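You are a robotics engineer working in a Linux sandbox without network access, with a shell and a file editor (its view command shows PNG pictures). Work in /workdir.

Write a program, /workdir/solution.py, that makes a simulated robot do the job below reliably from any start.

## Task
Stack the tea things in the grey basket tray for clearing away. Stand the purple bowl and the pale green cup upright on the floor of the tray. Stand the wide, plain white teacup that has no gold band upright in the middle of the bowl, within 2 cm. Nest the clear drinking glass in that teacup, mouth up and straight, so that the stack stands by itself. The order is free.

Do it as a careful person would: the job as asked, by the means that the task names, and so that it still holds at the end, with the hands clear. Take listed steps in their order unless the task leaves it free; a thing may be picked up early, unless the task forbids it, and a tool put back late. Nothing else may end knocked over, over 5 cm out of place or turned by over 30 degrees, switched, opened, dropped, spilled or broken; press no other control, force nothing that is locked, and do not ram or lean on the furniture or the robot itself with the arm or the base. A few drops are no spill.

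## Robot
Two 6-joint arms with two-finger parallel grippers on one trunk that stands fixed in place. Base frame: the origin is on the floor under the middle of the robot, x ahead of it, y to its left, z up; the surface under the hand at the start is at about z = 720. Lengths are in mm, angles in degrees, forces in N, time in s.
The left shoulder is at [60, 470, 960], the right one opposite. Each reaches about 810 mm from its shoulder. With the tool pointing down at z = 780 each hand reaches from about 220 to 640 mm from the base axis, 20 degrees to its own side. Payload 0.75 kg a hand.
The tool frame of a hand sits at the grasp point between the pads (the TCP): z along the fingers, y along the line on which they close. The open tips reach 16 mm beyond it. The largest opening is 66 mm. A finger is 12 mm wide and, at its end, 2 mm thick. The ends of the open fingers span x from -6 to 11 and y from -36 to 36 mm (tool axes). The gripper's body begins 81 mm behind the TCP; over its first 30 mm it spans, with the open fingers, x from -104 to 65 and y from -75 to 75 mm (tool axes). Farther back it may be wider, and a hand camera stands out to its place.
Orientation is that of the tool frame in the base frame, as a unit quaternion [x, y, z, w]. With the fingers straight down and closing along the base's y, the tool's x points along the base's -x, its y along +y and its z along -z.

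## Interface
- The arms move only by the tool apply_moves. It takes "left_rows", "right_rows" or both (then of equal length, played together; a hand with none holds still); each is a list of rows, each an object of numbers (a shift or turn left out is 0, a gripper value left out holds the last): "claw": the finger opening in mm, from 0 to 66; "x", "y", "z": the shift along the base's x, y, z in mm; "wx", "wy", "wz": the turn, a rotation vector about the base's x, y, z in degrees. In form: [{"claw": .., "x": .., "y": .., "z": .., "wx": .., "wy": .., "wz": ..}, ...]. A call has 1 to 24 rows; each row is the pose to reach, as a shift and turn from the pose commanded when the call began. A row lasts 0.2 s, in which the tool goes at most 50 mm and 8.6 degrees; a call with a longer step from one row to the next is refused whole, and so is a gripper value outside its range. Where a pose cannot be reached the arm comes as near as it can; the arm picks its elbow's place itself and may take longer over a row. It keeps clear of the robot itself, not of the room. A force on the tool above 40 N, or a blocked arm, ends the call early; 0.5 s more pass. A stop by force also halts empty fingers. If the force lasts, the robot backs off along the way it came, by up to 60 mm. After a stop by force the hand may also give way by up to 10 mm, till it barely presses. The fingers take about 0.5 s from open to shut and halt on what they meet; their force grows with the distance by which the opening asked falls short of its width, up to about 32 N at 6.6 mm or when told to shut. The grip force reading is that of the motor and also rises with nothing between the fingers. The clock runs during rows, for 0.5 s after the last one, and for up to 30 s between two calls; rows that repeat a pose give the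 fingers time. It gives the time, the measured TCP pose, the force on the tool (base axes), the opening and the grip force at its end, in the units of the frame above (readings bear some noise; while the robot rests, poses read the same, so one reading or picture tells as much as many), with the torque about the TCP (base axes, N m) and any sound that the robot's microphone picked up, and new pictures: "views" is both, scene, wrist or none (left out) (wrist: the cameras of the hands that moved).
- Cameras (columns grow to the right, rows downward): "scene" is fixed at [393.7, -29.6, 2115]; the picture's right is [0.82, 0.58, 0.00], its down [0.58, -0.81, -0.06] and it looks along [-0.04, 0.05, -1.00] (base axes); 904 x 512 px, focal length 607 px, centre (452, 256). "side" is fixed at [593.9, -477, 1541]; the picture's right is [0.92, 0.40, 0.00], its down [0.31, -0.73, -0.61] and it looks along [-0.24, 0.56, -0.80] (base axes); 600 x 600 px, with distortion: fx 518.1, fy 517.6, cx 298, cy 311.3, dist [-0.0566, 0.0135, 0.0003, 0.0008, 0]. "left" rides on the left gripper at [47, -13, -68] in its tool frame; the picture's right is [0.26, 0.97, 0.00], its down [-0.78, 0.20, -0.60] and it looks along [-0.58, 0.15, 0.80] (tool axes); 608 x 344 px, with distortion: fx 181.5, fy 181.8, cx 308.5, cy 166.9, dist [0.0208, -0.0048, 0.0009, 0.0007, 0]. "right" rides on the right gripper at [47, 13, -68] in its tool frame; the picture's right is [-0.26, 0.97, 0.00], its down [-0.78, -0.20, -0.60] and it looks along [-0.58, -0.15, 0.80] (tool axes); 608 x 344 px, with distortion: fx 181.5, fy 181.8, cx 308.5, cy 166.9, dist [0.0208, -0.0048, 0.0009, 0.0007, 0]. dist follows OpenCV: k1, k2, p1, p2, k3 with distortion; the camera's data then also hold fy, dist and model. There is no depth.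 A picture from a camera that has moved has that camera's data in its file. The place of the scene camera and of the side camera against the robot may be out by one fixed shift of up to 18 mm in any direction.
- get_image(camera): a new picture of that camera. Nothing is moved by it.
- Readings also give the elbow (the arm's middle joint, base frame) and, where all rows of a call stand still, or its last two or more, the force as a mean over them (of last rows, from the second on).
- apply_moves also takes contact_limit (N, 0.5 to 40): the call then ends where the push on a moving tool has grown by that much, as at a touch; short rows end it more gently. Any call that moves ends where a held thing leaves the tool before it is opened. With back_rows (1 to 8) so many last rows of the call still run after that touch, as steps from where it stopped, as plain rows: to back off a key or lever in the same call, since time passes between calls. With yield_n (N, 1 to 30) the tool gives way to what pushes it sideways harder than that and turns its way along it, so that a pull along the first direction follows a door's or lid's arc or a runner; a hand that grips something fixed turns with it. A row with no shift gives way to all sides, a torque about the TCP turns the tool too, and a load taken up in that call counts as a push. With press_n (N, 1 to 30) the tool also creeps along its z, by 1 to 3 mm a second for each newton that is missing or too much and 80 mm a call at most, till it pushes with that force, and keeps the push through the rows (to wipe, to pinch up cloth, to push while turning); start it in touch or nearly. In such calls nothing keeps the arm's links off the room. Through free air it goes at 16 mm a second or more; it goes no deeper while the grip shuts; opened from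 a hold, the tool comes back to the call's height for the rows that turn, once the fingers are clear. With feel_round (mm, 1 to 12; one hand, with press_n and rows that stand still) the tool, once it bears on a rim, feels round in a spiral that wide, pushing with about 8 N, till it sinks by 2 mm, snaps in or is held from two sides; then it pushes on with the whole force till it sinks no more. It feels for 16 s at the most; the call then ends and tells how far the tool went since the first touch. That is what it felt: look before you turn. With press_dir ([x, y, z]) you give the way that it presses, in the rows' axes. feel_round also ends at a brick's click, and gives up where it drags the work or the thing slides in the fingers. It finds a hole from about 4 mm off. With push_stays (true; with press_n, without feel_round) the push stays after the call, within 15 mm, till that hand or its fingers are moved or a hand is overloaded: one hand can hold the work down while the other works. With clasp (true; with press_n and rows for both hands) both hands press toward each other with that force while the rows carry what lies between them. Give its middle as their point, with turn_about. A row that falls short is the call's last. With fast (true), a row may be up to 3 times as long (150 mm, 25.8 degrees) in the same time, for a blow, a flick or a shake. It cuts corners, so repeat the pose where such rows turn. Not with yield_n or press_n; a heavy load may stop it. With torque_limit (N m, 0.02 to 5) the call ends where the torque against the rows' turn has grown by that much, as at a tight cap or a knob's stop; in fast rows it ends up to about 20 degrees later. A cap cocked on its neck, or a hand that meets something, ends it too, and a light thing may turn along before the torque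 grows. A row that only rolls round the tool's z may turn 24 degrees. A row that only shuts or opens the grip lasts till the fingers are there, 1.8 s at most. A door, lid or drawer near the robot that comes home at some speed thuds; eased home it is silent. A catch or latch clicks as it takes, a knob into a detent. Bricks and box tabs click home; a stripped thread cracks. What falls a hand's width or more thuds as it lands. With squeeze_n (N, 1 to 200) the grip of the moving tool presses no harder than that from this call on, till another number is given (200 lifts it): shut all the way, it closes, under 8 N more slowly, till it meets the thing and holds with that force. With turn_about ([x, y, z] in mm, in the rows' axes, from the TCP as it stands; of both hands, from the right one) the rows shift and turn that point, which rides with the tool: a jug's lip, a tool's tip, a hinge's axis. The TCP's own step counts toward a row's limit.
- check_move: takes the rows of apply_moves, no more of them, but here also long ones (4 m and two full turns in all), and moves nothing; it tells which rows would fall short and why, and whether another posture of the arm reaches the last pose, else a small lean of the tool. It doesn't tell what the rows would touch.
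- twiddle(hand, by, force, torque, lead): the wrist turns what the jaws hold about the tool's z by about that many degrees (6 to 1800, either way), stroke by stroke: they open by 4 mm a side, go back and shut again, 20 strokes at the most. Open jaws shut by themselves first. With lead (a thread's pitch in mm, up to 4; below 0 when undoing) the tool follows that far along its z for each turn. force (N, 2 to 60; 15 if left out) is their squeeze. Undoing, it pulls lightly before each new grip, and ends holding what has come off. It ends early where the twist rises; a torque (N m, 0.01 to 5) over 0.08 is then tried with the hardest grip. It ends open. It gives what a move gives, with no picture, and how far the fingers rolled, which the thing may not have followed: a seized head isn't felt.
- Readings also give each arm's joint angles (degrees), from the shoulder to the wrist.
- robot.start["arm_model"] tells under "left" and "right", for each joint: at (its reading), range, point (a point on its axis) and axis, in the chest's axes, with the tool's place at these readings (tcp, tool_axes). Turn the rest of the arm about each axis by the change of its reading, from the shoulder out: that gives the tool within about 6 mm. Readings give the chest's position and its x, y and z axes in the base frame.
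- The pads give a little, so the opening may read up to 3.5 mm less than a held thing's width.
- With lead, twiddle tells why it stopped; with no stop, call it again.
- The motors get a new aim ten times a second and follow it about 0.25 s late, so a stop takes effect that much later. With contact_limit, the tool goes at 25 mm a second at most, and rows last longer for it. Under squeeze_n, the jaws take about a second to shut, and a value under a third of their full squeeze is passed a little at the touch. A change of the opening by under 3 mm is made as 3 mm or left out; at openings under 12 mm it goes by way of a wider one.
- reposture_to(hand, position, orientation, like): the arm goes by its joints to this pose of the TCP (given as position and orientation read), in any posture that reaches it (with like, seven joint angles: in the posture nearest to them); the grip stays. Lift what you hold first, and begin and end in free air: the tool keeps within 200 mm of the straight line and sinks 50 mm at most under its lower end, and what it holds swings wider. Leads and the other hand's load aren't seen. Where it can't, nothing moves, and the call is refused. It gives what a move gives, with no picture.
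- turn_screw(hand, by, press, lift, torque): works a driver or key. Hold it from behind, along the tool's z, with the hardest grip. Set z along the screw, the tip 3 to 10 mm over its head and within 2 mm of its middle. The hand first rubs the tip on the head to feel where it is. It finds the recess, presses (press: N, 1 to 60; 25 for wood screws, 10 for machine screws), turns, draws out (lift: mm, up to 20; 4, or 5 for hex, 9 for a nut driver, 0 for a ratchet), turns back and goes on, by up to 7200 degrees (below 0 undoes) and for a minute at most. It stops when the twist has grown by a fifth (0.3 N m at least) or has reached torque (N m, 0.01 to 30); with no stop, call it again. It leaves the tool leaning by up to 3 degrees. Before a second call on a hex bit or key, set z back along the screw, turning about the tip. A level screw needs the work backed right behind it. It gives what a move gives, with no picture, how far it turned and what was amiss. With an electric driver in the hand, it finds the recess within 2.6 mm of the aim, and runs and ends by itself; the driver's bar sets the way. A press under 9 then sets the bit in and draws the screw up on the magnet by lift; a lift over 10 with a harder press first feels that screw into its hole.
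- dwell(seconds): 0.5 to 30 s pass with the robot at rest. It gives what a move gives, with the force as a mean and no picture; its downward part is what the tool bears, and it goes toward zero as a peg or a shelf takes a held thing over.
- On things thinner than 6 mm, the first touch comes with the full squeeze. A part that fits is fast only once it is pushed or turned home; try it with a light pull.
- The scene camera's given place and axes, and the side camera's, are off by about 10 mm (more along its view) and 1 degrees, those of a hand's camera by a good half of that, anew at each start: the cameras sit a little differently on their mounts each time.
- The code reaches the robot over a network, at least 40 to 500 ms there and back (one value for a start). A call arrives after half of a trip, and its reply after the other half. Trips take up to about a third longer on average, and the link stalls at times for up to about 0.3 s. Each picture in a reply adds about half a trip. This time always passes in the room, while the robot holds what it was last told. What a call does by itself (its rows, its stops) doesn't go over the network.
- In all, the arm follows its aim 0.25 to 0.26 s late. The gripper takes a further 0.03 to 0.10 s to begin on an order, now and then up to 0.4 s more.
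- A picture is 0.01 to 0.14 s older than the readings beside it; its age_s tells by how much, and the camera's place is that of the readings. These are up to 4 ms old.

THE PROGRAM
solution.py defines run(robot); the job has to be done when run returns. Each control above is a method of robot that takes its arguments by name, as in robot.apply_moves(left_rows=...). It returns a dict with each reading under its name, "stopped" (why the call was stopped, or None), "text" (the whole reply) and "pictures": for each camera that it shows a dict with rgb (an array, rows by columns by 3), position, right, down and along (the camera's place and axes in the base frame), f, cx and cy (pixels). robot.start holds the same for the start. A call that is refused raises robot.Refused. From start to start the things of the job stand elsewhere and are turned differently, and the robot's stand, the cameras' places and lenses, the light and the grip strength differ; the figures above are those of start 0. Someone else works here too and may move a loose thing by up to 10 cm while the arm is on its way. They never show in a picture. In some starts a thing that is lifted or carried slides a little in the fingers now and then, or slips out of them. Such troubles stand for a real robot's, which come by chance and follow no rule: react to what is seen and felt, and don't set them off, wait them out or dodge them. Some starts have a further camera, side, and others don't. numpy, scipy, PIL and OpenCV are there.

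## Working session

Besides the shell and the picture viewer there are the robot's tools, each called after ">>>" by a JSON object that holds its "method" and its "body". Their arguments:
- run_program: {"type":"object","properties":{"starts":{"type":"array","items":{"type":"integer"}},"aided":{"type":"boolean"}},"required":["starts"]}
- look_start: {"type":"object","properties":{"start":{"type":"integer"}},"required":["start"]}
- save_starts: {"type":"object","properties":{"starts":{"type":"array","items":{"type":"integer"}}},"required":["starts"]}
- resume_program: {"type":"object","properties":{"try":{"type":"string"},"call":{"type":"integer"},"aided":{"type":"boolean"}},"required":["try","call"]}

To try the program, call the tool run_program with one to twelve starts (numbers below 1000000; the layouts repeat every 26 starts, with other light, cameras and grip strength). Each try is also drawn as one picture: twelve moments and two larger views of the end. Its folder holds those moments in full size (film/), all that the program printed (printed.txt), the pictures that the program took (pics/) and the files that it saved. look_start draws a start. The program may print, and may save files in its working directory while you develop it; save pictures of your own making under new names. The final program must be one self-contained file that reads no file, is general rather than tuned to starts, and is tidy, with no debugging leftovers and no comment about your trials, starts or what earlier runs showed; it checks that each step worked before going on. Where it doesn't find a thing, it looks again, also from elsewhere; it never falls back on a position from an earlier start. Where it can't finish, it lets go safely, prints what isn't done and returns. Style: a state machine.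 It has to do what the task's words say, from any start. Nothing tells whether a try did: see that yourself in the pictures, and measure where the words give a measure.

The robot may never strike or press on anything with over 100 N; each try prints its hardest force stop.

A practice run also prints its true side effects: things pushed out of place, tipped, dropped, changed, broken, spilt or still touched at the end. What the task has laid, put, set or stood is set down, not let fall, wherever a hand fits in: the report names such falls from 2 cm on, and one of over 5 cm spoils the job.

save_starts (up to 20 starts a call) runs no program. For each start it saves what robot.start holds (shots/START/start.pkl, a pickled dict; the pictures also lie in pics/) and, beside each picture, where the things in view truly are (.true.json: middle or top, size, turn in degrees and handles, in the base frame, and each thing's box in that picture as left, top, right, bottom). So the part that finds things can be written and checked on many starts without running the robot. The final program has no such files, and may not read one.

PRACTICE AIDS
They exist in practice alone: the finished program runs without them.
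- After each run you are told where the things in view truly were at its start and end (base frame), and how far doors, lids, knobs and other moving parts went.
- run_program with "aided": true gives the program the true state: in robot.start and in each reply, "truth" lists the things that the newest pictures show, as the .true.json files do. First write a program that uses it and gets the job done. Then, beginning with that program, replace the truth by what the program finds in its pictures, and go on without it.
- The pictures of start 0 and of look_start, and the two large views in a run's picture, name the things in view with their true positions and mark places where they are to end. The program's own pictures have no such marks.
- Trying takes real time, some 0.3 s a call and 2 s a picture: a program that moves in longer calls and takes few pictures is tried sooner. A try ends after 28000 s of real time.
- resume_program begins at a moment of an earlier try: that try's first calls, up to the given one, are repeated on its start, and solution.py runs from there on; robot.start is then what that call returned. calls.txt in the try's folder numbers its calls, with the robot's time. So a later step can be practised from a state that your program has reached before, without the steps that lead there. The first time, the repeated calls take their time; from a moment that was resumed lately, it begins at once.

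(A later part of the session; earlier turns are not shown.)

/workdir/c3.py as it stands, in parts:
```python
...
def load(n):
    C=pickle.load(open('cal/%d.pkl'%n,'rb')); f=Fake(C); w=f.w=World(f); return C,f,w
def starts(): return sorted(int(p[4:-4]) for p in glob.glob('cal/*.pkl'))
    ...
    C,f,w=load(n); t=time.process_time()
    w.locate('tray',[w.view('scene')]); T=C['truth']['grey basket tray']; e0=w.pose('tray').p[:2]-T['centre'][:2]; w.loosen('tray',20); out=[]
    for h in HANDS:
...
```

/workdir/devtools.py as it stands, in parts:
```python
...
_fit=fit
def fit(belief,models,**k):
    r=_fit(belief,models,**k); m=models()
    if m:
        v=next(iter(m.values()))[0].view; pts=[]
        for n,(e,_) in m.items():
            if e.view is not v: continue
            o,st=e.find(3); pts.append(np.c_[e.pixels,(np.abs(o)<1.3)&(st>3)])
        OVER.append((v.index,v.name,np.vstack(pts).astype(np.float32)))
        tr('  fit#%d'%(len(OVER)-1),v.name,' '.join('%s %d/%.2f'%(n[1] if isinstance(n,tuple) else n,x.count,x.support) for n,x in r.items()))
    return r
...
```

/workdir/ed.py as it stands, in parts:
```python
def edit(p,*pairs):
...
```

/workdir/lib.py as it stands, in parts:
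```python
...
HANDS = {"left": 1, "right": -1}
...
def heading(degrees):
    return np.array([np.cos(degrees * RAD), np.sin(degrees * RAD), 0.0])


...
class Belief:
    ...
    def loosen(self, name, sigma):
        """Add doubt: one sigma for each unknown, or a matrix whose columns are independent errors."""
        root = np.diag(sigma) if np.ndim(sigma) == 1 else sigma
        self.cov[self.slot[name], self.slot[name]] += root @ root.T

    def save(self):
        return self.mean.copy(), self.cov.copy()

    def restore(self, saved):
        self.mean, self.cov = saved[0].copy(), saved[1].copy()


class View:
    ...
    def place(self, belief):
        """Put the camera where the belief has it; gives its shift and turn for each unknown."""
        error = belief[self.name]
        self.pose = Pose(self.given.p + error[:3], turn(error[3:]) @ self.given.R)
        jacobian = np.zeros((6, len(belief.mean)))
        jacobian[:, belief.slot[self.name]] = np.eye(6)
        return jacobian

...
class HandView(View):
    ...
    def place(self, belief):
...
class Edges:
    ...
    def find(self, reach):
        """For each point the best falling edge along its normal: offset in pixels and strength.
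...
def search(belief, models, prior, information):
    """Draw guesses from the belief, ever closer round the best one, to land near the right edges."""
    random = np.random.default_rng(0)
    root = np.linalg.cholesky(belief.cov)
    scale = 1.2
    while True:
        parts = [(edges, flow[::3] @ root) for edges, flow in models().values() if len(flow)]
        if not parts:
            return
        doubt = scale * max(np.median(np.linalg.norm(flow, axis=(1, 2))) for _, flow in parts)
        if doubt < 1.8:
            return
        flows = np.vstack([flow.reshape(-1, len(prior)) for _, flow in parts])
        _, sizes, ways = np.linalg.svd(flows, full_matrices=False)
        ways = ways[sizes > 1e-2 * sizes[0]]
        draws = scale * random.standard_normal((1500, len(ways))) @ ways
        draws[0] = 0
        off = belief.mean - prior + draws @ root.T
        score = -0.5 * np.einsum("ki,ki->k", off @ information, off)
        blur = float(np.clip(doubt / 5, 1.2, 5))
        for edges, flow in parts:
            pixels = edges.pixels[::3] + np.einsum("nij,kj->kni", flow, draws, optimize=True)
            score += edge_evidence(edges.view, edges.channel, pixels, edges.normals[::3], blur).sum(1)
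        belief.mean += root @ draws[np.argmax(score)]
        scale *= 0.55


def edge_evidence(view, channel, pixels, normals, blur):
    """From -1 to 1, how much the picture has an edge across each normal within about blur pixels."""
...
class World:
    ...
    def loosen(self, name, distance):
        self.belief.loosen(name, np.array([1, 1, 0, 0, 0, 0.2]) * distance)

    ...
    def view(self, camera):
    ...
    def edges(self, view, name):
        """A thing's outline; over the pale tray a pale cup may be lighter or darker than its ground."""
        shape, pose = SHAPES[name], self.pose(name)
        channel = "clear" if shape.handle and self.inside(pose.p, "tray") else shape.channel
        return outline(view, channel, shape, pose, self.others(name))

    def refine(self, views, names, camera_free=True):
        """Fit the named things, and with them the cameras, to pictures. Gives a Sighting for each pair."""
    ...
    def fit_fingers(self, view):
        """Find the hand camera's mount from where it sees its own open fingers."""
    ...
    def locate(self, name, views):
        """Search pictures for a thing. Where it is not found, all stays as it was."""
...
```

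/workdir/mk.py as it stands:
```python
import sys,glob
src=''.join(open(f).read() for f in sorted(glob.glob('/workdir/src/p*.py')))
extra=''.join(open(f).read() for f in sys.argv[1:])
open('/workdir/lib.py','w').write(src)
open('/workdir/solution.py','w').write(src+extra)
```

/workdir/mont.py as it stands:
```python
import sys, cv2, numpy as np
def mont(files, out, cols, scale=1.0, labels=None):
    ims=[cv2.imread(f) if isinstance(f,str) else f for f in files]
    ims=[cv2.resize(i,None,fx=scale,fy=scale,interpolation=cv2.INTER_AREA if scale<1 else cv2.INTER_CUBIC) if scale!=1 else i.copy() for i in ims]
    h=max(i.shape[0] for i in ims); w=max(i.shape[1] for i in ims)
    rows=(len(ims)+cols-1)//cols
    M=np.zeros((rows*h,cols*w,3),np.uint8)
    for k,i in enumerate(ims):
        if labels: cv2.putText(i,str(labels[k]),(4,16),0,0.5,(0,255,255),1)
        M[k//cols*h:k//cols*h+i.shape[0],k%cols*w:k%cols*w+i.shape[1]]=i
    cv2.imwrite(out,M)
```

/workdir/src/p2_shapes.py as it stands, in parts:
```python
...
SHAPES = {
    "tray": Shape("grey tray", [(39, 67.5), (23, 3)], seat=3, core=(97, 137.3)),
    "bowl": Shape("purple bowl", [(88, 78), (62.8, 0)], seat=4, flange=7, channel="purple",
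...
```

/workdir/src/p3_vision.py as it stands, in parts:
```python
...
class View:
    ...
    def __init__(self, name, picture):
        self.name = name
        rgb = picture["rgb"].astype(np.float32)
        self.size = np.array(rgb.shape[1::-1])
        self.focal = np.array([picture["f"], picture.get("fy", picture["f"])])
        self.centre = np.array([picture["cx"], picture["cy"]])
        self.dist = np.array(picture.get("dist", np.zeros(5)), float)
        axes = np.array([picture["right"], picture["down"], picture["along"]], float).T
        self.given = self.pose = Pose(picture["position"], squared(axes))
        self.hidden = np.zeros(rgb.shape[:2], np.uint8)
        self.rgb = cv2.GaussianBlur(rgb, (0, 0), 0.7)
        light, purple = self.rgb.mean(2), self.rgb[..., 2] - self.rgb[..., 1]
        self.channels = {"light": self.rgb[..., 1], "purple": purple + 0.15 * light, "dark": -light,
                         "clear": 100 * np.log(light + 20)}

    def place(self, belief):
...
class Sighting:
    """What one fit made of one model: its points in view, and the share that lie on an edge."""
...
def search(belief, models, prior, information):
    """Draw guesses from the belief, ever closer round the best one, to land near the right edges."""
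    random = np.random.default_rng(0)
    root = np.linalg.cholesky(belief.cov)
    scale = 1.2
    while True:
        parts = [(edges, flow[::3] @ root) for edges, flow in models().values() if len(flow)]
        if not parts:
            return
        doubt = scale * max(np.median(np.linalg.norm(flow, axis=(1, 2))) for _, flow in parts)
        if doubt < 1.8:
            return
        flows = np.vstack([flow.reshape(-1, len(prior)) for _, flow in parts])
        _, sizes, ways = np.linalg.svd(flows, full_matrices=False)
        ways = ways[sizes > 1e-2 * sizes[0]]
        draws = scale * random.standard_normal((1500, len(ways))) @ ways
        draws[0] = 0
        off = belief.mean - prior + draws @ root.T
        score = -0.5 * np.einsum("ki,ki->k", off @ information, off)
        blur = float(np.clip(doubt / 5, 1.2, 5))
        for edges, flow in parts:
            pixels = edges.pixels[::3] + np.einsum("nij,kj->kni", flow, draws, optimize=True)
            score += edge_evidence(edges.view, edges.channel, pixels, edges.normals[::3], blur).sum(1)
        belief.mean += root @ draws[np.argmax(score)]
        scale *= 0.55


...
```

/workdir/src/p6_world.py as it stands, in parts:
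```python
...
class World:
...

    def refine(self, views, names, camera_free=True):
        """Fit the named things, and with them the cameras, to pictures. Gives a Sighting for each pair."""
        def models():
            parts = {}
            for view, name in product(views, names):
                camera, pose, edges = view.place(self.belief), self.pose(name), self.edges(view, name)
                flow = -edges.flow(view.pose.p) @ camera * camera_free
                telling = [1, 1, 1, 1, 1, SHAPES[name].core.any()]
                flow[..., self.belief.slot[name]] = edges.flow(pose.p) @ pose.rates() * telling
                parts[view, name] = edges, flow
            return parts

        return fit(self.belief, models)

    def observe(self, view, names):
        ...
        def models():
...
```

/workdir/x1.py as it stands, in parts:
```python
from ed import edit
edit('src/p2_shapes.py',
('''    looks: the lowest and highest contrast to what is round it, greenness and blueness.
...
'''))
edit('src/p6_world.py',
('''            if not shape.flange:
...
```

```bash
cd /workdir && sed -i "s/T=C\['truth'\]\['grey basket tray'\];/T=C['truth']['grey basket tray']; T={'centre':T.get('centre',T.get('top'))};/" c3.py && OMP_NUM_THREADS=1 python3 c3.py
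```

```text
  1 [-19.5 -12.3] [ -3.9  -0.2]   116/1.00  170/1.00  117/1.00  117/1.00 |  116/1.00  171/0.94 !115/1.00  117/1.00 [  1.9  -1.8  -2.6] [ -0.3   0.5   0.5] 3.0
  2 [ 12.4   5.0] [ -0.7  -1.6]   113/1.00  174/1.00  122/1.00  117/1.00 |  122/1.00  182/0.93 !120/1.00 !129/1.00 [ -3.5   2.0   6.6] [ -0.1   1.3  11.9] 2.6
  3 [ -5.9 -19.8] [ -0.1  -1.9]   116/0.71  164/0.74  132/0.83  111/0.92 |  109/0.95  136/0.97 !120/1.00 !109/1.00 [  4.5  -0.1  -0.5] [ -2.1   1.1   4.2] 2.6
  4 [ 16.6 -19.4] [  2.5  -3.2]   119/1.00  160/1.00  116/1.00  141/1.00 |  101/1.00 !111/1.00 !114/1.00 !104/1.00 [  8.4   1.7   4.1] [ -9.0   1.0   1.3] 2.5
  5 [  2.6  -0.4] [ -7.1   3.3]   116/1.00  190/1.00  125/1.00  122/1.00 |  105/0.95  140/0.97 !106/1.00 !113/1.00 [ -0.7   0.4   0.2] [ -4.0  -5.5   1.2] 2.6
  6 [  0.5   9.0] [  2.0   1.4]  !110/1.00  168/1.00 !112/1.00 !126/1.00 |  112/1.00  163/0.93 !114/1.00  113/1.00 [  5.9  -3.2  -9.1] [  5.8  -8.8  -8.2] 2.7
  7 [  2.3  -7.7] [  3.9   1.5]   117/1.00  166/1.00   86/1.00 !122/1.00 |  112/0.99  150/0.97 !117/1.00 !118/1.00 [  2.4   6.2  -2.8] [  5.0  -6.2  -2.6] 2.6
  8 [ -4.4  10.3] [  2.4  -2.6]   115/1.00  160/1.00 !128/1.00 !114/1.00 | !112/1.00  161/0.98 !118/1.00 !110/0.99 [  0.6  -0.3   3.6] [  4.2   2.6  -7.6] 2.6
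  9 [  4.7  13.0] [ -0.1   4.5]  !112/1.00  175/1.00  110/1.00  122/1.00 |  115/1.00  166/0.92 !110/1.00 !118/1.00 [  4.6   1.2 -10.2] [ -1.9  -1.5   2.8] 2.7
 10 [  3.0   1.2] [ -0.4   3.3]  !115/1.00  171/1.00  117/1.00  124/1.00 |  105/0.96  137/0.97 !115/1.00 !107/1.00 [ -3.5  -1.4   6.9] [ -8.5  -3.7   6.2] 2.6
 11 [-10.0  -0.5] [  2.0  -0.4]   107/1.00  157/1.00 !112/1.00 !114/1.00 |  113/1.00  163/0.98 !133/1.00 !114/1.00 [ -0.8   2.1  -4.3] [  0.4   1.5   0.4] 2.5
 12 [ 11.7  11.1] [  4.4  -0.7]   107/1.00  167/1.00 ! 90/1.00  114/1.00 |   99/0.97  127/0.98 !109/1.00 !102/1.00 [ -4.4  -3.5   1.5] [ -8.3  -8.7  -3.2] 2.6
 14 [-20.4  -1.8] [ -2.8  -7.5]  !118/0.87  193/1.00 ! 91/1.00  113/1.00 |  116/1.00  140/0.97 !117/1.00  115/1.00 [-14.0   5.1   5.4] [  4.8   4.3  -7.1] 2.6
 16 [  3.6 -26.9] [ 10.2   0.0]   107/1.00  174/1.00  117/1.00  103/1.00 |   96/1.00  127/0.97 !100/1.00 !103/1.00 [ -4.1  -4.0  -5.4] [-11.2   2.7   0.0] 2.4
 18 [ 17.0  -9.2] [ -1.5  -1.1]   109/1.00  193/1.00  124/1.00  117/1.00 |  106/1.00  134/0.98 !114/1.00  106/1.00 [ -4.1   0.2  -0.2] [ -3.3  -4.5  -4.0] 2.4
 20 [  2.5   2.3] [  7.1   2.9]   112/1.00  162/1.00  118/1.00  117/1.00 |  111/1.00  163/0.92 !116/1.00  117/1.00 [  4.6   0.1  -4.7] [ -1.5   2.8   0.2] 2.4
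 23 [ -4.4  -5.7] [  1.4  -0.7]   111/1.00  170/1.00 ! 91/1.00  124/1.00 |  118/1.00  158/0.98 !119/1.00  123/1.00 [ -4.7   4.0   1.9] [  2.5   0.8  -2.0] 2.5
 26 [ -3.4 -11.6] [ -1.3   0.7]   118/1.00  195/1.00 !108/1.00 !127/1.00 |  112/1.00  154/0.96 !113/1.00 !112/1.00 [ -0.9   8.5   3.1] [  1.1   5.2  -3.6] 2.5
 27 [-14.5   5.1] [ -2.4  -0.4]   114/1.00  173/1.00  120/1.00  116/1.00 |  118/1.00  178/0.93 !120/1.00  124/1.00 [ -2.3   1.5   4.5] [ -1.3  -3.1   9.4] 2.4
 28 [-22.2  10.2] [ -0.9  -1.3]   114/1.00  171/1.00 !121/1.00  118/1.00 |   95/1.00  142/0.96 ! 80/1.00 ! 95/1.00 [ -3.6   1.8   6.1] [-14.9   1.9   8.2] 2.2
 29 [  8.9  -7.6] [  0.4  -0.6]   105/0.66  147/0.78  113/0.87  104/0.91 |  110/1.00  133/1.00  126/1.00 !105/1.00 [ -0.1  -0.1  -8.2] [  2.6  -6.2  -2.8] 2.2
 30 [ -3.2  -6.9] [  2.6  -3.3]   110/1.00  154/1.00   87/1.00  121/1.00 |  107/1.00  125/0.98 !125/1.00 !112/1.00 [ -6.1  -3.3   4.5] [ -6.1   2.9   6.6] 2.1
 31 [ -3.2 -15.5] [ -7.0   3.8]   130/1.00  186/1.00  132/1.00  122/1.00 |  104/0.96  135/0.98 !103/1.00 !111/1.00 [  4.3  -3.2  -2.0] [ -3.7  -0.7  -3.9] 2.1
 32 [  0.3 -18.4] [  0.3   2.0]   121/1.00  182/1.00  117/1.00 !133/1.00 |  103/1.00  151/0.91 !103/1.00  104/1.00 [  8.1   3.7  -4.4] [ -6.8  -6.1  -1.4] 2.0
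 33 [-13.1   9.3] [  3.8   3.4]   112/1.00  167/1.00 ! 90/1.00  114/1.00 |  111/0.99  149/0.96  118/1.00 !119/1.00 [ -5.2  -0.8   0.5] [  4.2  -2.1  -2.8] 2.0
 34 [  2.6  20.0] [  3.7  -1.1]   106/1.00  136/1.00  116/1.00 !104/0.97 |   98/1.00  128/0.98  107/1.00 !102/0.97 [  2.4  -0.8  -9.5] [ -6.2  -2.8  -4.1] 1.8
 35 [-31.9  -1.4] [  0.6   3.2]   112/1.00  157/1.00 !108/1.00 !111/1.00 |  112/1.00  153/0.96 !118/1.00 !123/1.00 [  4.4   1.0 -10.2] [ -4.6   2.4   5.8] 1.8
 36 [ 17.7  -1.4] [  0.0   3.6]   101/1.00  155/1.00  103/1.00 !106/1.00 |  109/0.99  142/0.99 !122/1.00  112/1.00 [ -3.3  -0.6  -5.9] [  0.4   7.6  -0.0] 1.7
 37 [-19.8  -3.0] [  2.2   0.0]   105/1.00  144/1.00  108/1.00  104/1.00 |  117/1.00  151/0.97 !138/1.00  112/1.00 [ -0.3  -2.1  -8.8] [  2.4   7.2  -1.5] 1.7
 38 [  2.3 -18.8] [  4.1  -1.6]   109/1.00  175/1.00 !103/1.00 !117/1.00 |  117/0.97  151/0.97 !127/1.00 !118/1.00 [  1.2   2.2  -9.1] [  2.0   1.9   2.4] 1.7
 44 [ -0.4  15.7] [ -2.3  -0.3]   123/1.00  209/1.00  143/1.00  125/1.00 |  115/1.00  150/0.97 !127/1.00  114/1.00 [  6.8   0.1   1.6] [  4.6   1.3  -1.9] 1.7
 45 [ 16.8   4.9] [  5.7  -0.5]   107/1.00  163/1.00  112/1.00  112/1.00 |  107/1.00  157/0.92 !107/1.00 !111/1.00 [ -0.3  -1.2  -3.6] [  0.9   1.2  -7.6] 1.7
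 52 [  1.3 -19.3] [ -1.0   0.2]   108/1.00  177/1.00  115/1.00 !120/1.00 |  114/0.99 !147/0.96 !125/1.00 !114/1.00 [ -4.9   4.4   1.8] [ -0.9  -2.3   1.5] 2.8
 53 [ 27.1   5.0] [ -1.6  -0.3]  !112/1.00  167/1.00  134/1.00 !124/1.00 |  115/1.00  159/0.91 !115/1.00 !110/1.00 [ -1.9  -0.9  12.9] [  6.7   2.3  -9.3] 2.8
 54 [ -5.3  -7.2] [ -0.4  -0.9]   118/1.00  167/1.00  123/1.00  118/1.00 |  106/1.00  146/0.97  109/1.00  106/1.00 [  5.7  -5.2  -4.6] [ -0.4   4.2  -8.3] 2.7
 55 [  1.6   9.6] [  1.8   0.4]   113/0.96  144/1.00 !125/1.00 !110/1.00 |  105/0.99  117/1.00 !122/1.00 !100/1.00 [ -2.8   1.0   2.2] [ -3.4  -0.5  -4.9] 2.7
 56 [ -7.7  10.5] [  4.0  -2.1]   113/1.00  184/1.00  103/1.00 !123/1.00 |  114/1.00  124/1.00  133/1.00  107/1.00 [ -1.3   5.4  -1.6] [  6.2  -4.8  -4.9] 2.8
 57 [  2.0   2.0] [ -6.2   3.4]   125/1.00  199/1.00  135/1.00  120/1.00 |  115/0.97 !144/0.97  114/1.00  121/1.00 [  8.5  -1.2  -4.1] [  6.3   1.8  -5.9] 2.8
 58 [-31.7  26.4] [  1.1   2.1]   101/1.00  149/1.00   96/1.00  111/1.00 |  118/1.00 !161/0.96 !130/1.00 !118/1.00 [ -6.9  -1.4  -8.0] [  1.4  -6.3   5.6] 2.5
 59 [-25.0   2.0] [  4.9   2.0]   107/1.00  189/1.00 ! 93/1.00  117/1.00 |  112/0.97  145/0.96 !118/1.00  115/1.00 [ -6.0   1.3   0.3] [  2.0   0.1  -2.5] 2.5
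 60 [ -0.3  -4.2] [  3.5  -2.2]   112/1.00  143/1.00  121/1.00  111/0.97 |  113/1.00 !152/0.99 !137/1.00  110/0.97 [ -0.8  -0.7  -0.4] [  3.2  -2.4  -1.8] 2.9
 61 [ -2.6 -31.4] [  0.5   3.3]   118/1.00  166/1.00 !118/1.00  124/1.00 |  109/1.00  150/0.97  116/1.00 !116/1.00 [  2.4  -5.1  -0.8] [ -5.1  -2.6   2.0] 2.8
 62 [ -9.5  30.4] [  0.4   3.8]   110/1.00  170/1.00 !118/1.00 !112/1.00 |  106/0.96 !137/0.97 !122/1.00 !109/1.00 [  0.9   3.7  -2.1] [ -6.0  -4.6   5.3] 2.8
 78 [ 18.8  10.1] [ -0.5   1.9]   109/1.00  167/1.00  113/1.00 !118/1.00 |  105/1.00  135/0.96 !117/1.00 !105/1.00 [  0.8  -3.8  -5.1] [ -7.8  -4.2   7.2] 2.9
 79 [ -2.6  -4.8] [ -2.6  -0.5]   110/1.00  154/1.00  112/1.00  108/1.00 |  113/1.00  154/0.90 !114/1.00  109/1.00 [  0.6  -1.7  -6.7] [  3.5  -1.2 -10.6] 2.8
 80 [-22.3   9.7] [ -0.1  -1.8]   111/1.00  159/1.00  117/1.00  114/1.00 | !112/1.00  153/0.93 !112/1.00 !109/1.00 [ -0.0  -2.6  -1.4] [  3.2   5.5  -8.3] 2.7
 81 [-10.5  14.9] [  3.2   0.9]   117/1.00  150/1.00  130/1.00  112/1.00 |   99/1.00  110/1.00  115/1.00   99/1.00 [  4.7  -4.9  -3.6] [ -3.4   2.3  -6.8] 1.8
 82 [-19.8  22.7] [  3.5  -1.5]   107/1.00  159/1.00  101/1.00 !118/1.00 |  113/1.00  120/1.00 !126/1.00  107/1.00 [ -2.1  -3.8  -4.8] [  5.2   3.7  -6.8] 1.8
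 83 [  1.9   9.5] [ -6.1   3.2]   116/1.00  202/1.00  123/1.00  112/1.00 |  116/0.98 !151/0.97  118/0.99  124/1.00 [  0.4   2.9  -4.6] [  8.5   4.2  -4.4] 1.8
 84 [ 10.8   9.1] [  1.3   2.6]  !111/0.98  171/1.00 !112/1.00 !119/1.00 |  109/1.00  157/0.92 !114/1.00 !113/1.00 [  4.7   6.2  -8.4] [ -3.4  -5.2   1.2] 1.9
 85 [-22.6 -12.7] [  5.3   1.9]   124/1.00  179/1.00  118/1.00  128/1.00 |  118/0.97  153/0.96  125/1.00  126/1.00 [  7.7  -8.3  -3.9] [  4.2   5.0   2.2] 1.8
 86 [ -2.6  18.0] [  3.4  -1.2]   106/1.00 !138/1.00  110/1.00  106/0.97 |  108/1.00  140/0.99 !122/1.00  106/0.97 [ -2.5  -2.6  -1.7] [ -0.4  -2.9  -3.2] 1.8
 87 [-19.7  15.7] [ -0.8   4.2]   109/1.00  157/1.00  109/1.00  111/1.00 |  106/1.00  144/0.96  101/1.00  108/1.00 [ -0.3  -0.8  -4.5] [ -0.9   2.4  -9.3] 1.9
 88 [ -9.5   3.0] [ -0.1   3.5]   116/1.00  174/1.00  116/1.00 !117/1.00 |  110/1.00  142/0.98 !125/1.00 !110/1.00 [  5.3  -4.2  -5.2] [  1.5   0.4  -4.2] 1.9
 89 [-27.3  -0.5] [  2.3  -0.1]   104/1.00  145/1.00  115/1.00  109/1.00 |  115/1.00 !150/0.97 !138/1.00 !111/1.00 [ -3.8   3.2  -1.1] [  3.6  -5.0   0.4] 2.0
109 [ 24.2 -42.4] [  8.5 -10.1]   124/0.73  167/0.71  113/0.63  115/0.72 |  110/0.97  148/0.97 !117/1.00 !121/1.00 [  1.9  -2.2  -4.9] [  2.9  -2.7   0.1] 1.9
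113 [ 19.5 -13.2] [ 21.6 -10.8]  !114/0.68   73/0.90   86/0.63  123/0.67 |  109/0.81  179/0.97  109/1.00  113/1.00 [-10.3   0.8   9.7] [  2.6   4.0  -6.2] 1.8
115 [ 29.7 -23.0] [ 27.5 -20.9]   105/0.74  154/0.76   92/0.65 !117/0.62 |  112/1.00  164/0.93 !132/1.00  112/1.00 [ -6.4   1.0   0.1] [  2.4  -0.2  -4.7] 1.9
```

```bash
cd /workdir && cat ed.py && cat > c4.py <<'E'
"""stress test of the first lock: perturb the tray estimate, and see the supports"""
from c3 import *
rng=np.random.default_rng(int(sys.argv[1])); reps=int(sys.argv[2]); sup=[]
for n in starts()[int(sys.argv[3])::int(sys.argv[4])]:
    C,f,w=load(n); w.locate('tray',[w.view('scene')]); T=C['truth']['grey basket tray']; T=T.get('centre',T.get('top'))
    w.loosen('tray',20); base=w.belief.save(); row=[]
    for h in HANDS:
        w.belief.restore(base); f.i[h]=0; v=w.view(h); w.fit_fingers(v); b2=w.belief.save()
        for r in range(reps):
            w.belief.restore(b2); w.belief['tray'][:2]=np.array(T[:2])+rng.normal(0,22,2); v.place(w.belief)
            g=w.refine([v],['tray'])[v,'tray']; row.append(g.support)
    sup+=row; print(n,' '.join('%.2f'%s if s<0.9 else '  . ' for s in row),flush=True)
sup=np.array(sup); print('N',len(sup),np.histogram(sup,[0,.3,.4,.5,.6,.7,.8,.85,.9,.95,1.01])[0])
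E
export OMP_NUM_THREADS=1; (python3 c4.py 0 6 0 2 > /tmp/a.txt & python3 c4.py 1 6 1 2 > /tmp/b.txt; wait); grep '0\.\|N' /tmp/a.txt /tmp/b.txt
```

```text
def edit(p,*pairs):
    s=open(p).read()
    for a,b in pairs:
        if isinstance(a,tuple):
            i=s.index(a[0]); j=s.index(a[1],i) if a[1] else len(s); s=s[:i]+b+s[j:]
        else:
            assert s.count(a)==1,(p,a,s.count(a)); s=s.replace(a,b)
    open(p,'w').write(s)
/tmp/a.txt:3   .    .    .  0.71   .  0.70   .  0.57   .  0.63   .  0.69
/tmp/a.txt:5 0.72   .    .    .    .    .    .  0.54   .  0.47   .    . 
/tmp/a.txt:7   .  0.74   .    .    .    .    .  0.65 0.74   .    .  0.65
/tmp/a.txt:9   .    .    .    .    .    .    .    .    .    .  0.71 0.70
/tmp/a.txt:11   .    .    .    .    .    .  0.65   .    .    .    .    . 
/tmp/a.txt:14 0.87 0.87 0.88 0.87 0.87 0.72   .    .    .    .  0.54   . 
/tmp/a.txt:23   .    .    .    .    .    .    .    .    .  0.79   .    . 
/tmp/a.txt:29 0.75   .  0.75   .    .  0.65   .    .    .  0.55   .    . 
/tmp/a.txt:33   .    .    .    .    .    .  0.71   .    .    .    .    . 
/tmp/a.txt:37 0.78 0.73   .  0.74   .    .    .    .    .    .    .    . 
/tmp/a.txt:52   .    .    .    .    .    .    .    .    .  0.74   .    . 
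/tmp/a.txt:54   .    .    .    .    .    .    .    .  0.71   .    .    . 
/tmp/a.txt:56   .    .    .    .    .    .  0.70   .    .    .    .    . 
/tmp/a.txt:58   .    .    .    .    .    .    .    .    .    .    .  0.82
/tmp/a.txt:62   .    .    .    .    .  0.69 0.70   .    .    .    .  0.65
/tmp/a.txt:79   .    .    .    .    .    .    .  0.74   .    .    .    . 
/tmp/a.txt:81   .    .    .    .  0.63   .    .  0.58   .    .    .    . 
/tmp/a.txt:83   .    .  0.77   .    .    .    .    .    .    .    .    . 
/tmp/a.txt:85   .    .    .    .    .    .    .    .    .    .  0.71   . 
/tmp/a.txt:87   .    .    .    .    .    .  0.56   .    .    .    .    . 
/tmp/a.txt:89   .    .    .  0.71   .    .    .  0.72   .    .    .    . 
/tmp/a.txt:113 0.70   .    .    .    .  0.68   .    .    .    .    .    . 
/tmp/a.txt:N 348 [  0   0   1   6  11  24   1   5   5 295]
/tmp/b.txt:2   .    .    .    .    .    .    .    .    .    .    .  0.59
/tmp/b.txt:4   .    .    .  0.77   .    .    .    .    .    .    .    . 
/tmp/b.txt:10   .    .    .    .  0.83   .  0.68   .    .    .    .    . 
/tmp/b.txt:12 0.74   .  0.73   .    .    .    .    .    .    .    .    . 
/tmp/b.txt:16   .    .    .    .    .    .    .    .    .    .    .  0.53
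/tmp/b.txt:20   .    .    .    .    .    .    .  0.79   .    .    .    . 
/tmp/b.txt:30   .    .  0.80   .    .    .    .    .    .    .    .    . 
/tmp/b.txt:34   .    .    .    .    .    .    .    .    .  0.77   .    . 
/tmp/b.txt:36   .    .    .    .    .    .    .    .    .  0.63   .    . 
/tmp/b.txt:45   .    .    .    .    .  0.74   .    .  0.69   .    .    . 
/tmp/b.txt:53   .    .    .    .    .  0.54   .    .    .    .    .    . 
/tmp/b.txt:55 0.72 0.66   .  0.66   .    .    .    .    .    .    .  0.60
/tmp/b.txt:57 0.49   .    .    .    .    .  0.76   .  0.43   .    .    . 
/tmp/b.txt:59   .    .  0.73   .    .    .    .    .    .    .    .    . 
/tmp/b.txt:61   .    .  0.70   .    .    .    .    .    .    .    .    . 
/tmp/b.txt:78   .    .    .    .  0.73   .    .    .    .    .  0.75   . 
/tmp/b.txt:82   .    .    .    .    .    .    .    .    .  0.63   .    . 
/tmp/b.txt:86   .    .    .    .    .  0.63   .    .    .    .  0.74   . 
/tmp/b.txt:109   .    .    .    .    .  0.73   .    .    .  0.59   .    . 
/tmp/b.txt:N 348 [  0   0   2   5   8  13   2   0   0 318]
```

```bash
cd /workdir && python3 - <<'E'
from ed import edit
edit('src/p2_shapes.py',('seat=3, core=(97, 137.3)),','seat=3, core=(97, 137.3), channel="solid"),'))
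edit('src/p3_vision.py',('''        self.channels = {"light": self.rgb[..., 1], "purple": purple + 0.15 * light, "dark": -light,
                         "clear": 100 * np.log(light + 20)}
''','''        without_holes = cv2.morphologyEx(light, cv2.MORPH_CLOSE, np.ones((9, 9), np.uint8))
        self.channels = {"light": self.rgb[..., 1], "purple": purple + 0.15 * light, "dark": -light,
                         "clear": 100 * np.log(light + 20), "solid": 50 * np.log(without_holes + 20)}
'''))
E
python3 mk.py devtools.py; export OMP_NUM_THREADS=1; (python3 c4.py 0 6 0 2 > /tmp/a.txt & python3 c4.py 1 6 1 2 > /tmp/b.txt; wait); grep '0\.\|N' /tmp/a.txt /tmp/b.txt
```

```text
/tmp/a.txt:3 0.62 0.66 0.64 0.66 0.88 0.63   .  0.47   .  0.47   .  0.47
/tmp/a.txt:5 0.53   .    .    .    .    .    .  0.37   .  0.37   .    . 
/tmp/a.txt:7   .    .    .    .    .    .    .  0.49   .    .    .    . 
/tmp/a.txt:14 0.87 0.87 0.87 0.87 0.87 0.87   .    .    .    .  0.60   . 
/tmp/a.txt:29 0.67 0.68 0.64 0.61 0.67 0.66   .  0.49   .  0.58   .    . 
/tmp/a.txt:33   .    .    .    .    .    .  0.46   .    .    .    .    . 
/tmp/a.txt:58   .    .    .    .    .    .    .    .    .    .    .  0.80
/tmp/a.txt:62   .    .    .    .    .    .  0.45   .    .    .    .  0.45
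/tmp/a.txt:81 0.88 0.69 0.67 0.62 0.68 0.58   .  0.42   .    .    .    . 
/tmp/a.txt:83   .    .  0.53   .    .    .    .    .    .    .    .    . 
/tmp/a.txt:87   .    .    .    .    .    .  0.43   .    .    .    .    . 
/tmp/a.txt:113 0.47 0.89 0.89 0.89   .    .    .    .    .    .    .    . 
/tmp/a.txt:N 348 [  0   2  11   4  16   1   0  11  61 242]
/tmp/b.txt:10   .    .    .    .    .    .  0.47   .    .    .    .    . 
/tmp/b.txt:12   .    .  0.68   .    .    .    .  0.90 0.90   .    .    . 
/tmp/b.txt:16   .    .    .    .    .    .    .  0.78   .    .    .    . 
/tmp/b.txt:36   .    .    .    .    .    .    .    .    .  0.39   .    . 
/tmp/b.txt:45   .    .    .    .    .  0.47   .    .    .    .    .    . 
/tmp/b.txt:55 0.66 0.66 0.62 0.66 0.66 0.64   .    .    .    .    .  0.48
/tmp/b.txt:61   .    .    .    .    .    .    .    .  0.81   .    .    . 
/tmp/b.txt:78   .    .    .    .    .    .  0.89 0.89 0.90 0.90 0.40 0.90
/tmp/b.txt:109   .    .    .    .    .  0.52   .    .    .  0.41   .    . 
/tmp/b.txt:N 348 [  0   1   5   1   7   1   1   7  84 241]
```

```bash
cd /workdir && cat > c5.py <<'E'
from c3 import *
from mont import mont
ims=[];labs=[]
for a in sys.argv[1:]:
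    n,h,k=a.split(':'); C,f,w=load(int(n)); w.locate('tray',[w.view('scene')]); w.loosen('tray',20)
    for i in range(int(k)+1):
        v=w.view(h); w.fit_fingers(v); g=w.refine([v],['tray'])[v,'tray']
    e=w.edges(v,'tray'); o,st=e.find(3)
    for src in (v.rgb[...,::-1],np.dstack([np.exp(v.channels['solid']/50)-20]*3)):
        im=((np.clip(src,0,255)/255.)**.7*255).astype(np.uint8); im=cv2.resize(im,None,fx=1.5,fy=1.5)
        for (u,x),hh in zip(e.pixels,(np.abs(o)<1.3)&(st>3)): cv2.circle(im,(int((u+.5)*1.5),int((x+.5)*1.5)),1,(0,255,0) if hh else (0,0,255),-1)
        ims.append(im); labs.append(a+' %.2f'%g.support)
mont(ims,'v/a.png',2,1,labs)
E
python3 c5.py 3:left:0 81:left:0 14:left:0 78:right:0
```

```text
(no output)
```

View /workdir/v/a.png

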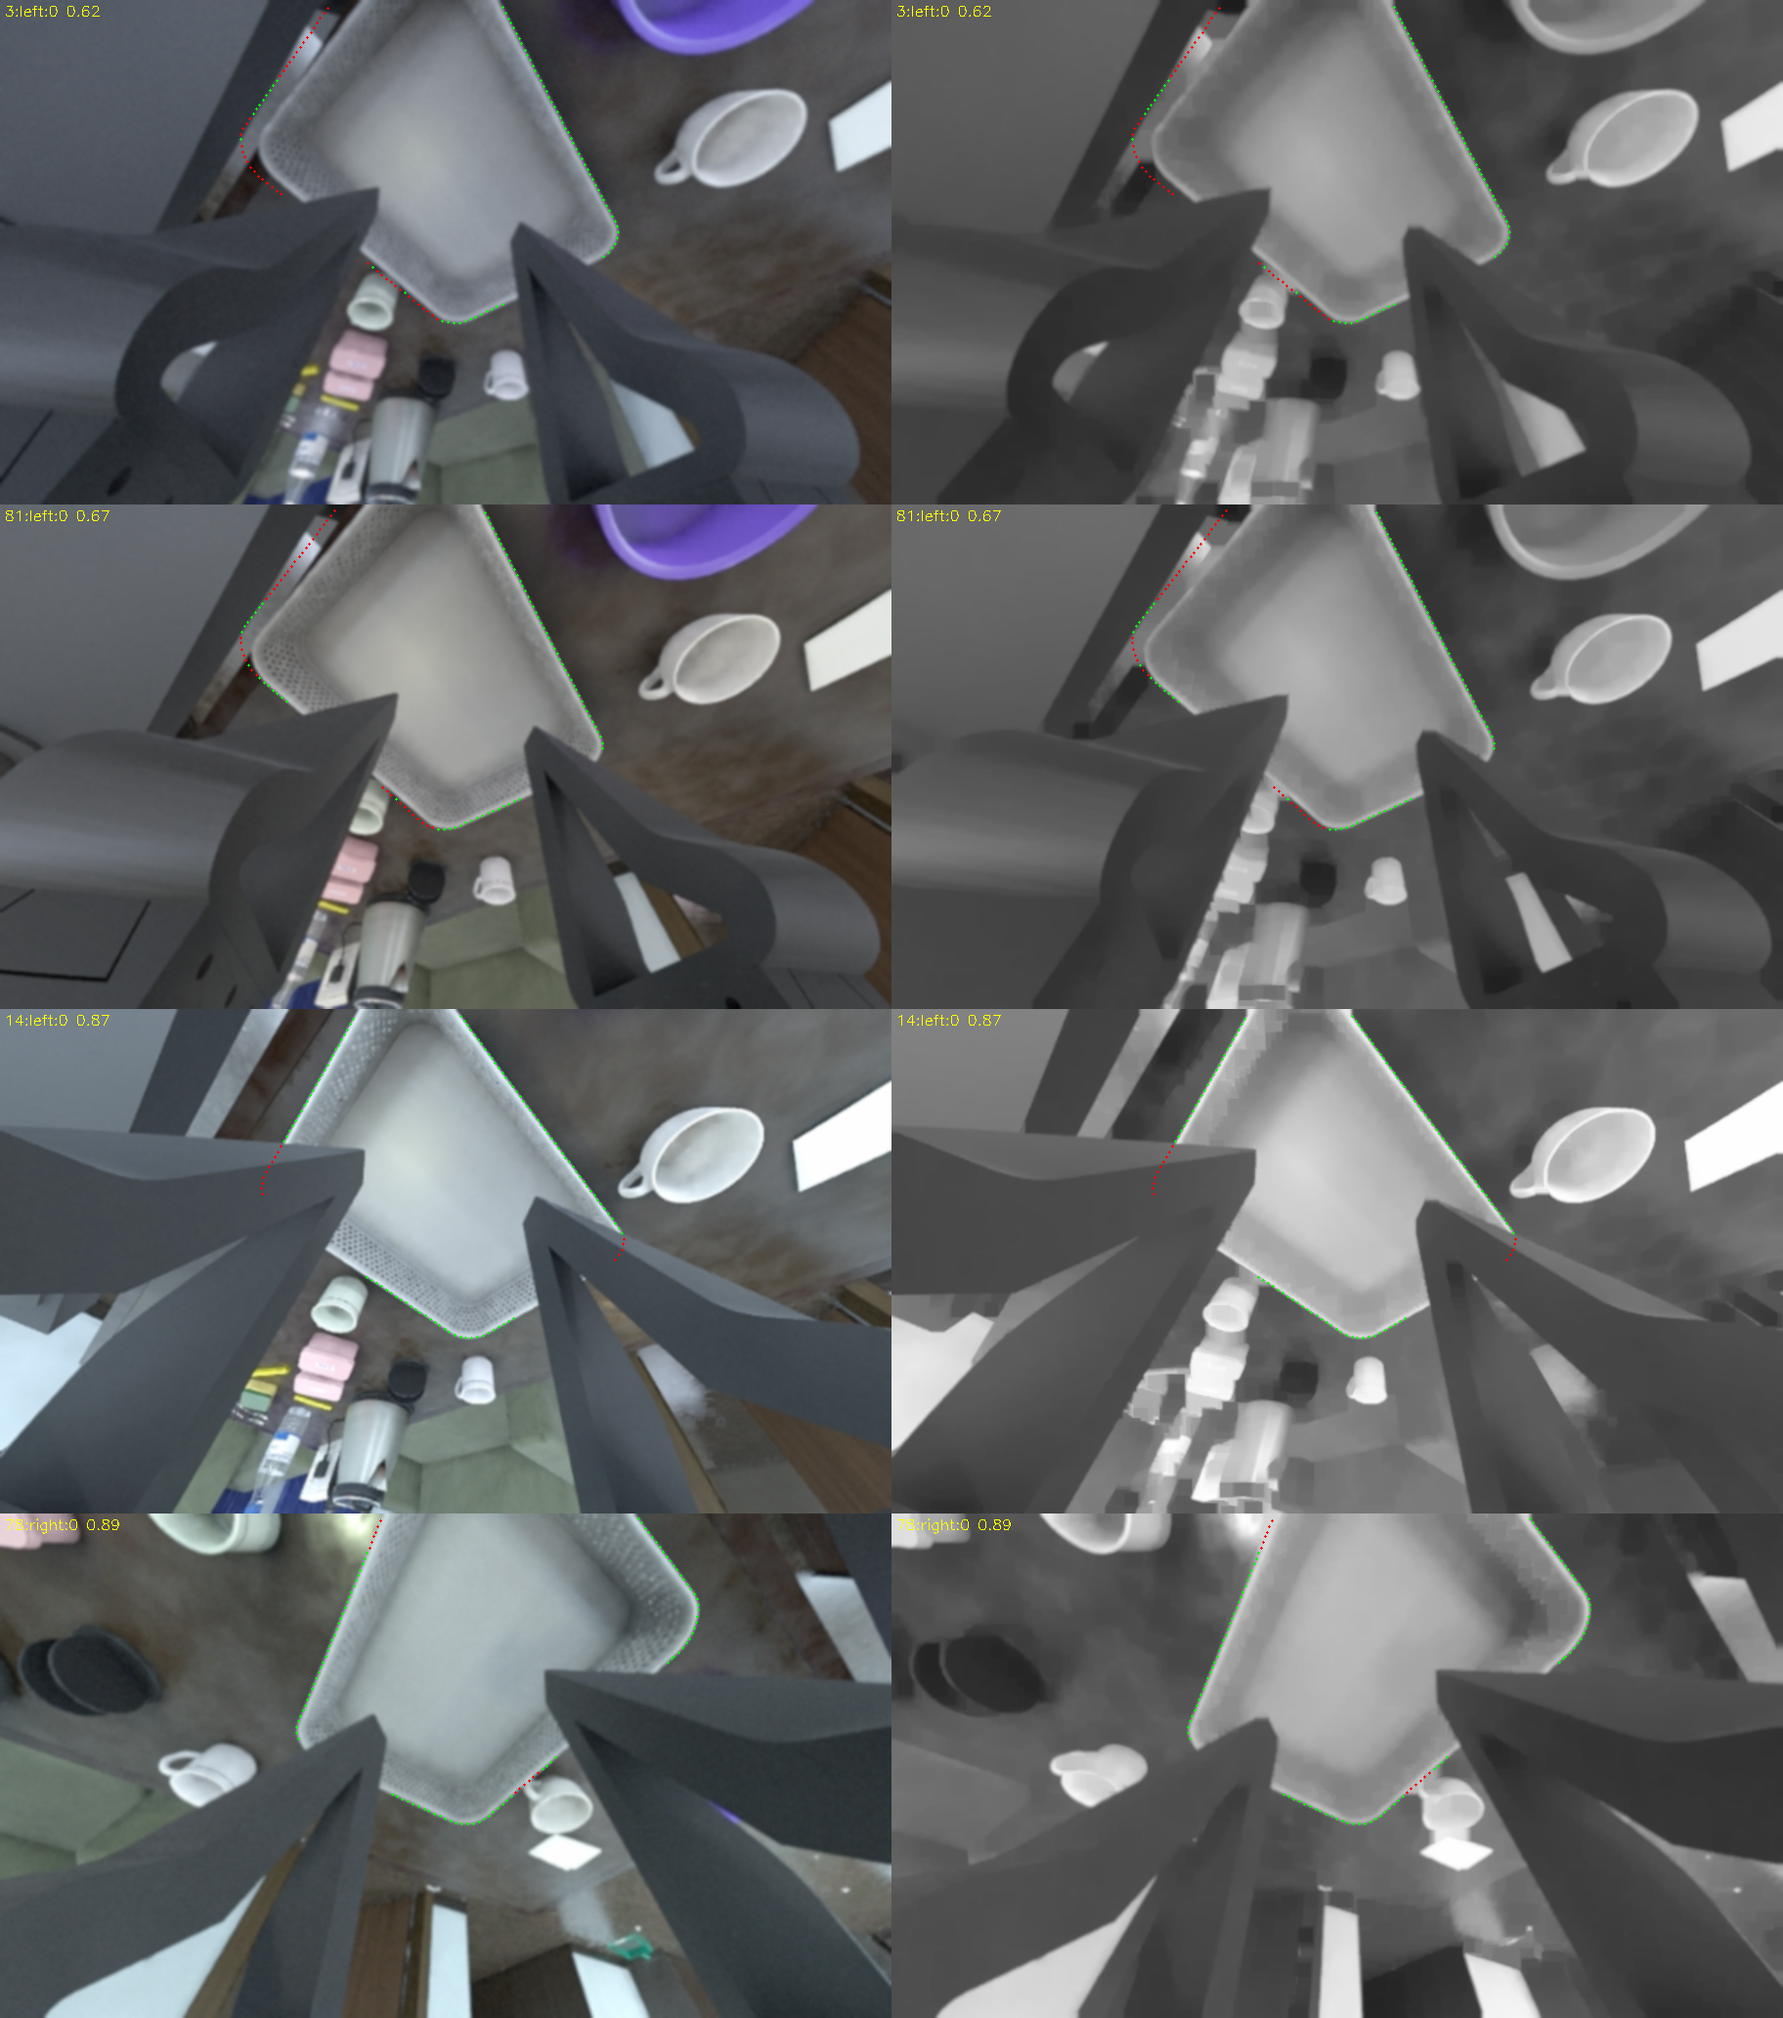

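```bash
cd /workdir && cp old/src_034/p2_shapes.py old/src_034/p3_vision.py src/ && python3 - <<'E'
from ed import edit
edit('src/p3_vision.py',(('def fit(belief','    root = np.linalg.cholesky'),'''def fit(belief, models, noise=1.5, tries=1):
    """Move the belief till the models lie on the picture's edges; gives a Sighting for each.

    models() gives, for the belief as it stands, a dict of (edges, flow), flow being each point's way
    in the picture for each unknown. A wide search may land on wrong edges, so the best of the tries is kept.
    """
    prior, information, results = belief.save(), np.linalg.inv(belief.cov), []
    for seed in range(tries):
        belief.restore(prior)
        search(belief, models, prior[0], information, np.random.default_rng(seed))
        settle(belief, models, prior[0], information, noise)
        supports = [Sighting(edges).support for edges, _ in models().values()]
        results.append((sum(supports), belief.save()))
        if min(supports, default=1) > 0.92:
            break
    belief.restore(max(results, key=lambda result: result[0])[1])
    return {name: Sighting(edges) for name, (edges, _) in models().items()}


def settle(belief, models, prior, information, noise):
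    """Pull the models onto the edges near them, by least squares."""
    for reach in (7, 5, 3, 2, 2):
        normal, pull = information.copy(), information @ (prior - belief.mean)
        for edges, flow in models().values():
            offsets, strengths = edges.find(reach)
            rows = np.einsum("nk,nkj->nj", edges.normals, flow)
            weights = np.clip(strengths / 6 - 0.3, 0, 1) / (1 + (offsets / (0.3 * reach)) ** 2) / noise ** 2
            normal += rows.T @ (rows * weights[:, None])
            pull += rows.T @ (weights * offsets)
        belief.mean += np.linalg.solve(normal, pull)
    cov = np.linalg.inv(normal)
    belief.cov = (cov + cov.T) / 2


def search(belief, models, prior, information, random):
    """Draw guesses from the belief, ever closer round the best one, to land near the right edges."""
'''))
edit('src/p6_world.py',('def refine(self, views, names, camera_free=True):','def refine(self, views, names, camera_free=True, tries=1):'),
('        return fit(self.belief, models)\n','        return fit(self.belief, models, tries=tries)\n'))
E
sed -i "s/g=w.refine(\[v\],\['tray'\])/g=w.refine([v],['tray'],tries=8)/" c4.py
python3 mk.py devtools.py; export OMP_NUM_THREADS=1; (python3 c4.py 0 6 0 2 > /tmp/a.txt & python3 c4.py 1 6 1 2 > /tmp/b.txt; wait); grep '0\.\|N' /tmp/a.txt /tmp/b.txt
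```

```text
/tmp/a.txt:3   .    .    .    .    .    .    .  0.62   .  0.63   .  0.69
/tmp/a.txt:5   .    .    .    .    .    .    .  0.55   .  0.54   .    . 
/tmp/a.txt:7   .    .    .    .    .    .    .  0.75   .    .    .    . 
/tmp/a.txt:14 0.87 0.87 0.88 0.87 0.87 0.87   .    .    .    .    .    . 
/tmp/a.txt:29   .    .    .    .    .    .    .    .    .  0.67   .    . 
/tmp/a.txt:33   .    .    .    .    .    .  0.71   .    .    .    .    . 
/tmp/a.txt:37   .  0.78   .    .    .    .    .    .    .    .    .    . 
/tmp/a.txt:54   .    .    .    .    .    .    .    .  0.71   .    .    . 
/tmp/a.txt:62   .    .    .    .    .  0.69 0.82   .    .    .    .  0.67
/tmp/a.txt:81   .    .    .    .    .    .    .  0.58   .    .    .    . 
/tmp/a.txt:85   .    .    .    .    .    .    .    .    .    .  0.72   . 
/tmp/a.txt:N 348 [  0   0   0   3   6   5   1   6   7 320]
/tmp/b.txt:10   .    .    .    .    .    .  0.68   .    .    .    .    . 
/tmp/b.txt:12 0.75   .  0.73   .    .    .    .    .    .    .    .    . 
/tmp/b.txt:34   .    .    .    .    .    .    .    .    .  0.77   .    . 
/tmp/b.txt:45   .    .    .    .    .  0.79   .    .    .    .    .    . 
/tmp/b.txt:55   .    .    .    .    .    .    .    .    .    .    .  0.61
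/tmp/b.txt:57   .    .    .    .    .    .    .    .  0.55   .    .    . 
/tmp/b.txt:78   .    .    .    .  0.73   .    .    .    .    .  0.76   . 
/tmp/b.txt:86   .    .    .    .    .  0.68   .    .    .    .  0.74   . 
/tmp/b.txt:109   .    .    .    .    .    .    .    .    .  0.60   .    . 
/tmp/b.txt:N 348 [  0   0   0   1   4   7   0   0   0 336]
```

```bash
cd /workdir && cat > c6.py <<'E'
"""per-try success of search variants on stressed first views"""
from c3 import *
def mk(scale0=1.2,shrink=0.55,N=1500,div=5,top=5,elite=1,step=3):
    def search(belief, models, prior, information, random):
        root = np.linalg.cholesky(belief.cov); scale = scale0
        while True:
            parts = [(edges, flow[::step] @ root) for edges, flow in models().values() if len(flow)]
            if not parts: return
            doubt = scale * max(np.median(np.linalg.norm(flow, axis=(1, 2))) for _, flow in parts)
            if doubt < 1.8: return
            flows = np.vstack([flow.reshape(-1, len(prior)) for _, flow in parts])
            _, sizes, ways = np.linalg.svd(flows, full_matrices=False)
            ways = ways[sizes > 1e-2 * sizes[0]]
            draws = scale * random.standard_normal((N, len(ways))) @ ways
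            draws[0] = 0
            off = belief.mean - prior + draws @ root.T
            score = -0.5 * np.einsum("ki,ki->k", off @ information, off)
            blur = float(np.clip(doubt / div, 1.2, top))
            for edges, flow in parts:
                pixels = edges.pixels[::step] + np.einsum("nij,kj->kni", flow, draws, optimize=True)
                score += edge_evidence(edges.view, edges.channel, pixels, edges.normals[::step], blur).sum(1)
            belief.mean += root @ draws[np.argmax(score)]
            scale *= shrink
    return search
V={'base':mk(),'shrink.75':mk(shrink=.75),'shrink.85':mk(shrink=.85),'scale2':mk(2),'scale2 .75':mk(2,.75),'top10':mk(top=10),'top10 d3':mk(top=10,div=3),'top10 .75':mk(top=10,shrink=.75),'s1.7 top10 .75':mk(1.7,top=10,shrink=.75)}
rng=np.random.default_rng(int(sys.argv[1])); res={k:[] for k in V}; tm=dict.fromkeys(V,0)
for n in starts()[int(sys.argv[1])::2]:
    C,f,w=load(n); w.locate('tray',[w.view('scene')]); T=C['truth']['grey basket tray']; T=T.get('centre',T.get('top'))
    w.loosen('tray',20); base=w.belief.save(); s0=S.search
    for h in HANDS:
        S.search=s0; w.belief.restore(base); f.i[h]=0; v=w.view(h); w.fit_fingers(v); b2=w.belief.save()
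        for r in range(3):
            p=np.array(T[:2])+heading(rng.uniform(0,360))[:2]*(25+15*r)
            for k,sf in V.items():
                S.search=sf; w.belief.restore(b2); w.belief['tray'][:2]=p; v.place(w.belief); t=time.process_time()
                res[k].append(w.refine([v],['tray'])[v,'tray'].support>0.85); tm[k]+=time.process_time()-t
    S.search=s0
for k in V: print('%-16s'%k,np.mean(np.reshape(res[k],(-1,3)),0)*100,'%.2f'%(tm[k]/len(res[k])))
E
export OMP_NUM_THREADS=1; (python3 c6.py 0 > /tmp/a.txt & python3 c6.py 1 > /tmp/b.txt; wait); cat /tmp/a.txt /tmp/b.txt
```

```text
base             [ 86.2  81.0  50.0] 0.09
shrink.75        [ 86.2  89.7  55.2] 0.14
shrink.85        [ 89.7  93.1  53.4] 0.23
scale2           [ 86.2  79.3  60.3] 0.10
scale2 .75       [ 91.4  89.7  60.3] 0.16
top10            [ 77.6  63.8  43.1] 0.09
top10 d3         [ 65.5  62.1  39.7] 0.09
top10 .75        [ 82.8  67.2  46.6] 0.14
s1.7 top10 .75   [ 70.7  63.8  43.1] 0.16
base             [ 94.8  87.9  70.7] 0.09
shrink.75        [ 93.1  87.9  72.4] 0.14
shrink.85        [ 93.1  87.9  74.1] 0.23
scale2           [ 89.7  77.6  67.2] 0.10
scale2 .75       [ 93.1  81.0  70.7] 0.16
top10            [ 74.1  69.0  65.5] 0.09
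top10 d3         [ 69.0  67.2  62.1] 0.09
top10 .75        [ 79.3  72.4  69.0] 0.14
s1.7 top10 .75   [ 75.9  74.1  67.2] 0.16
```

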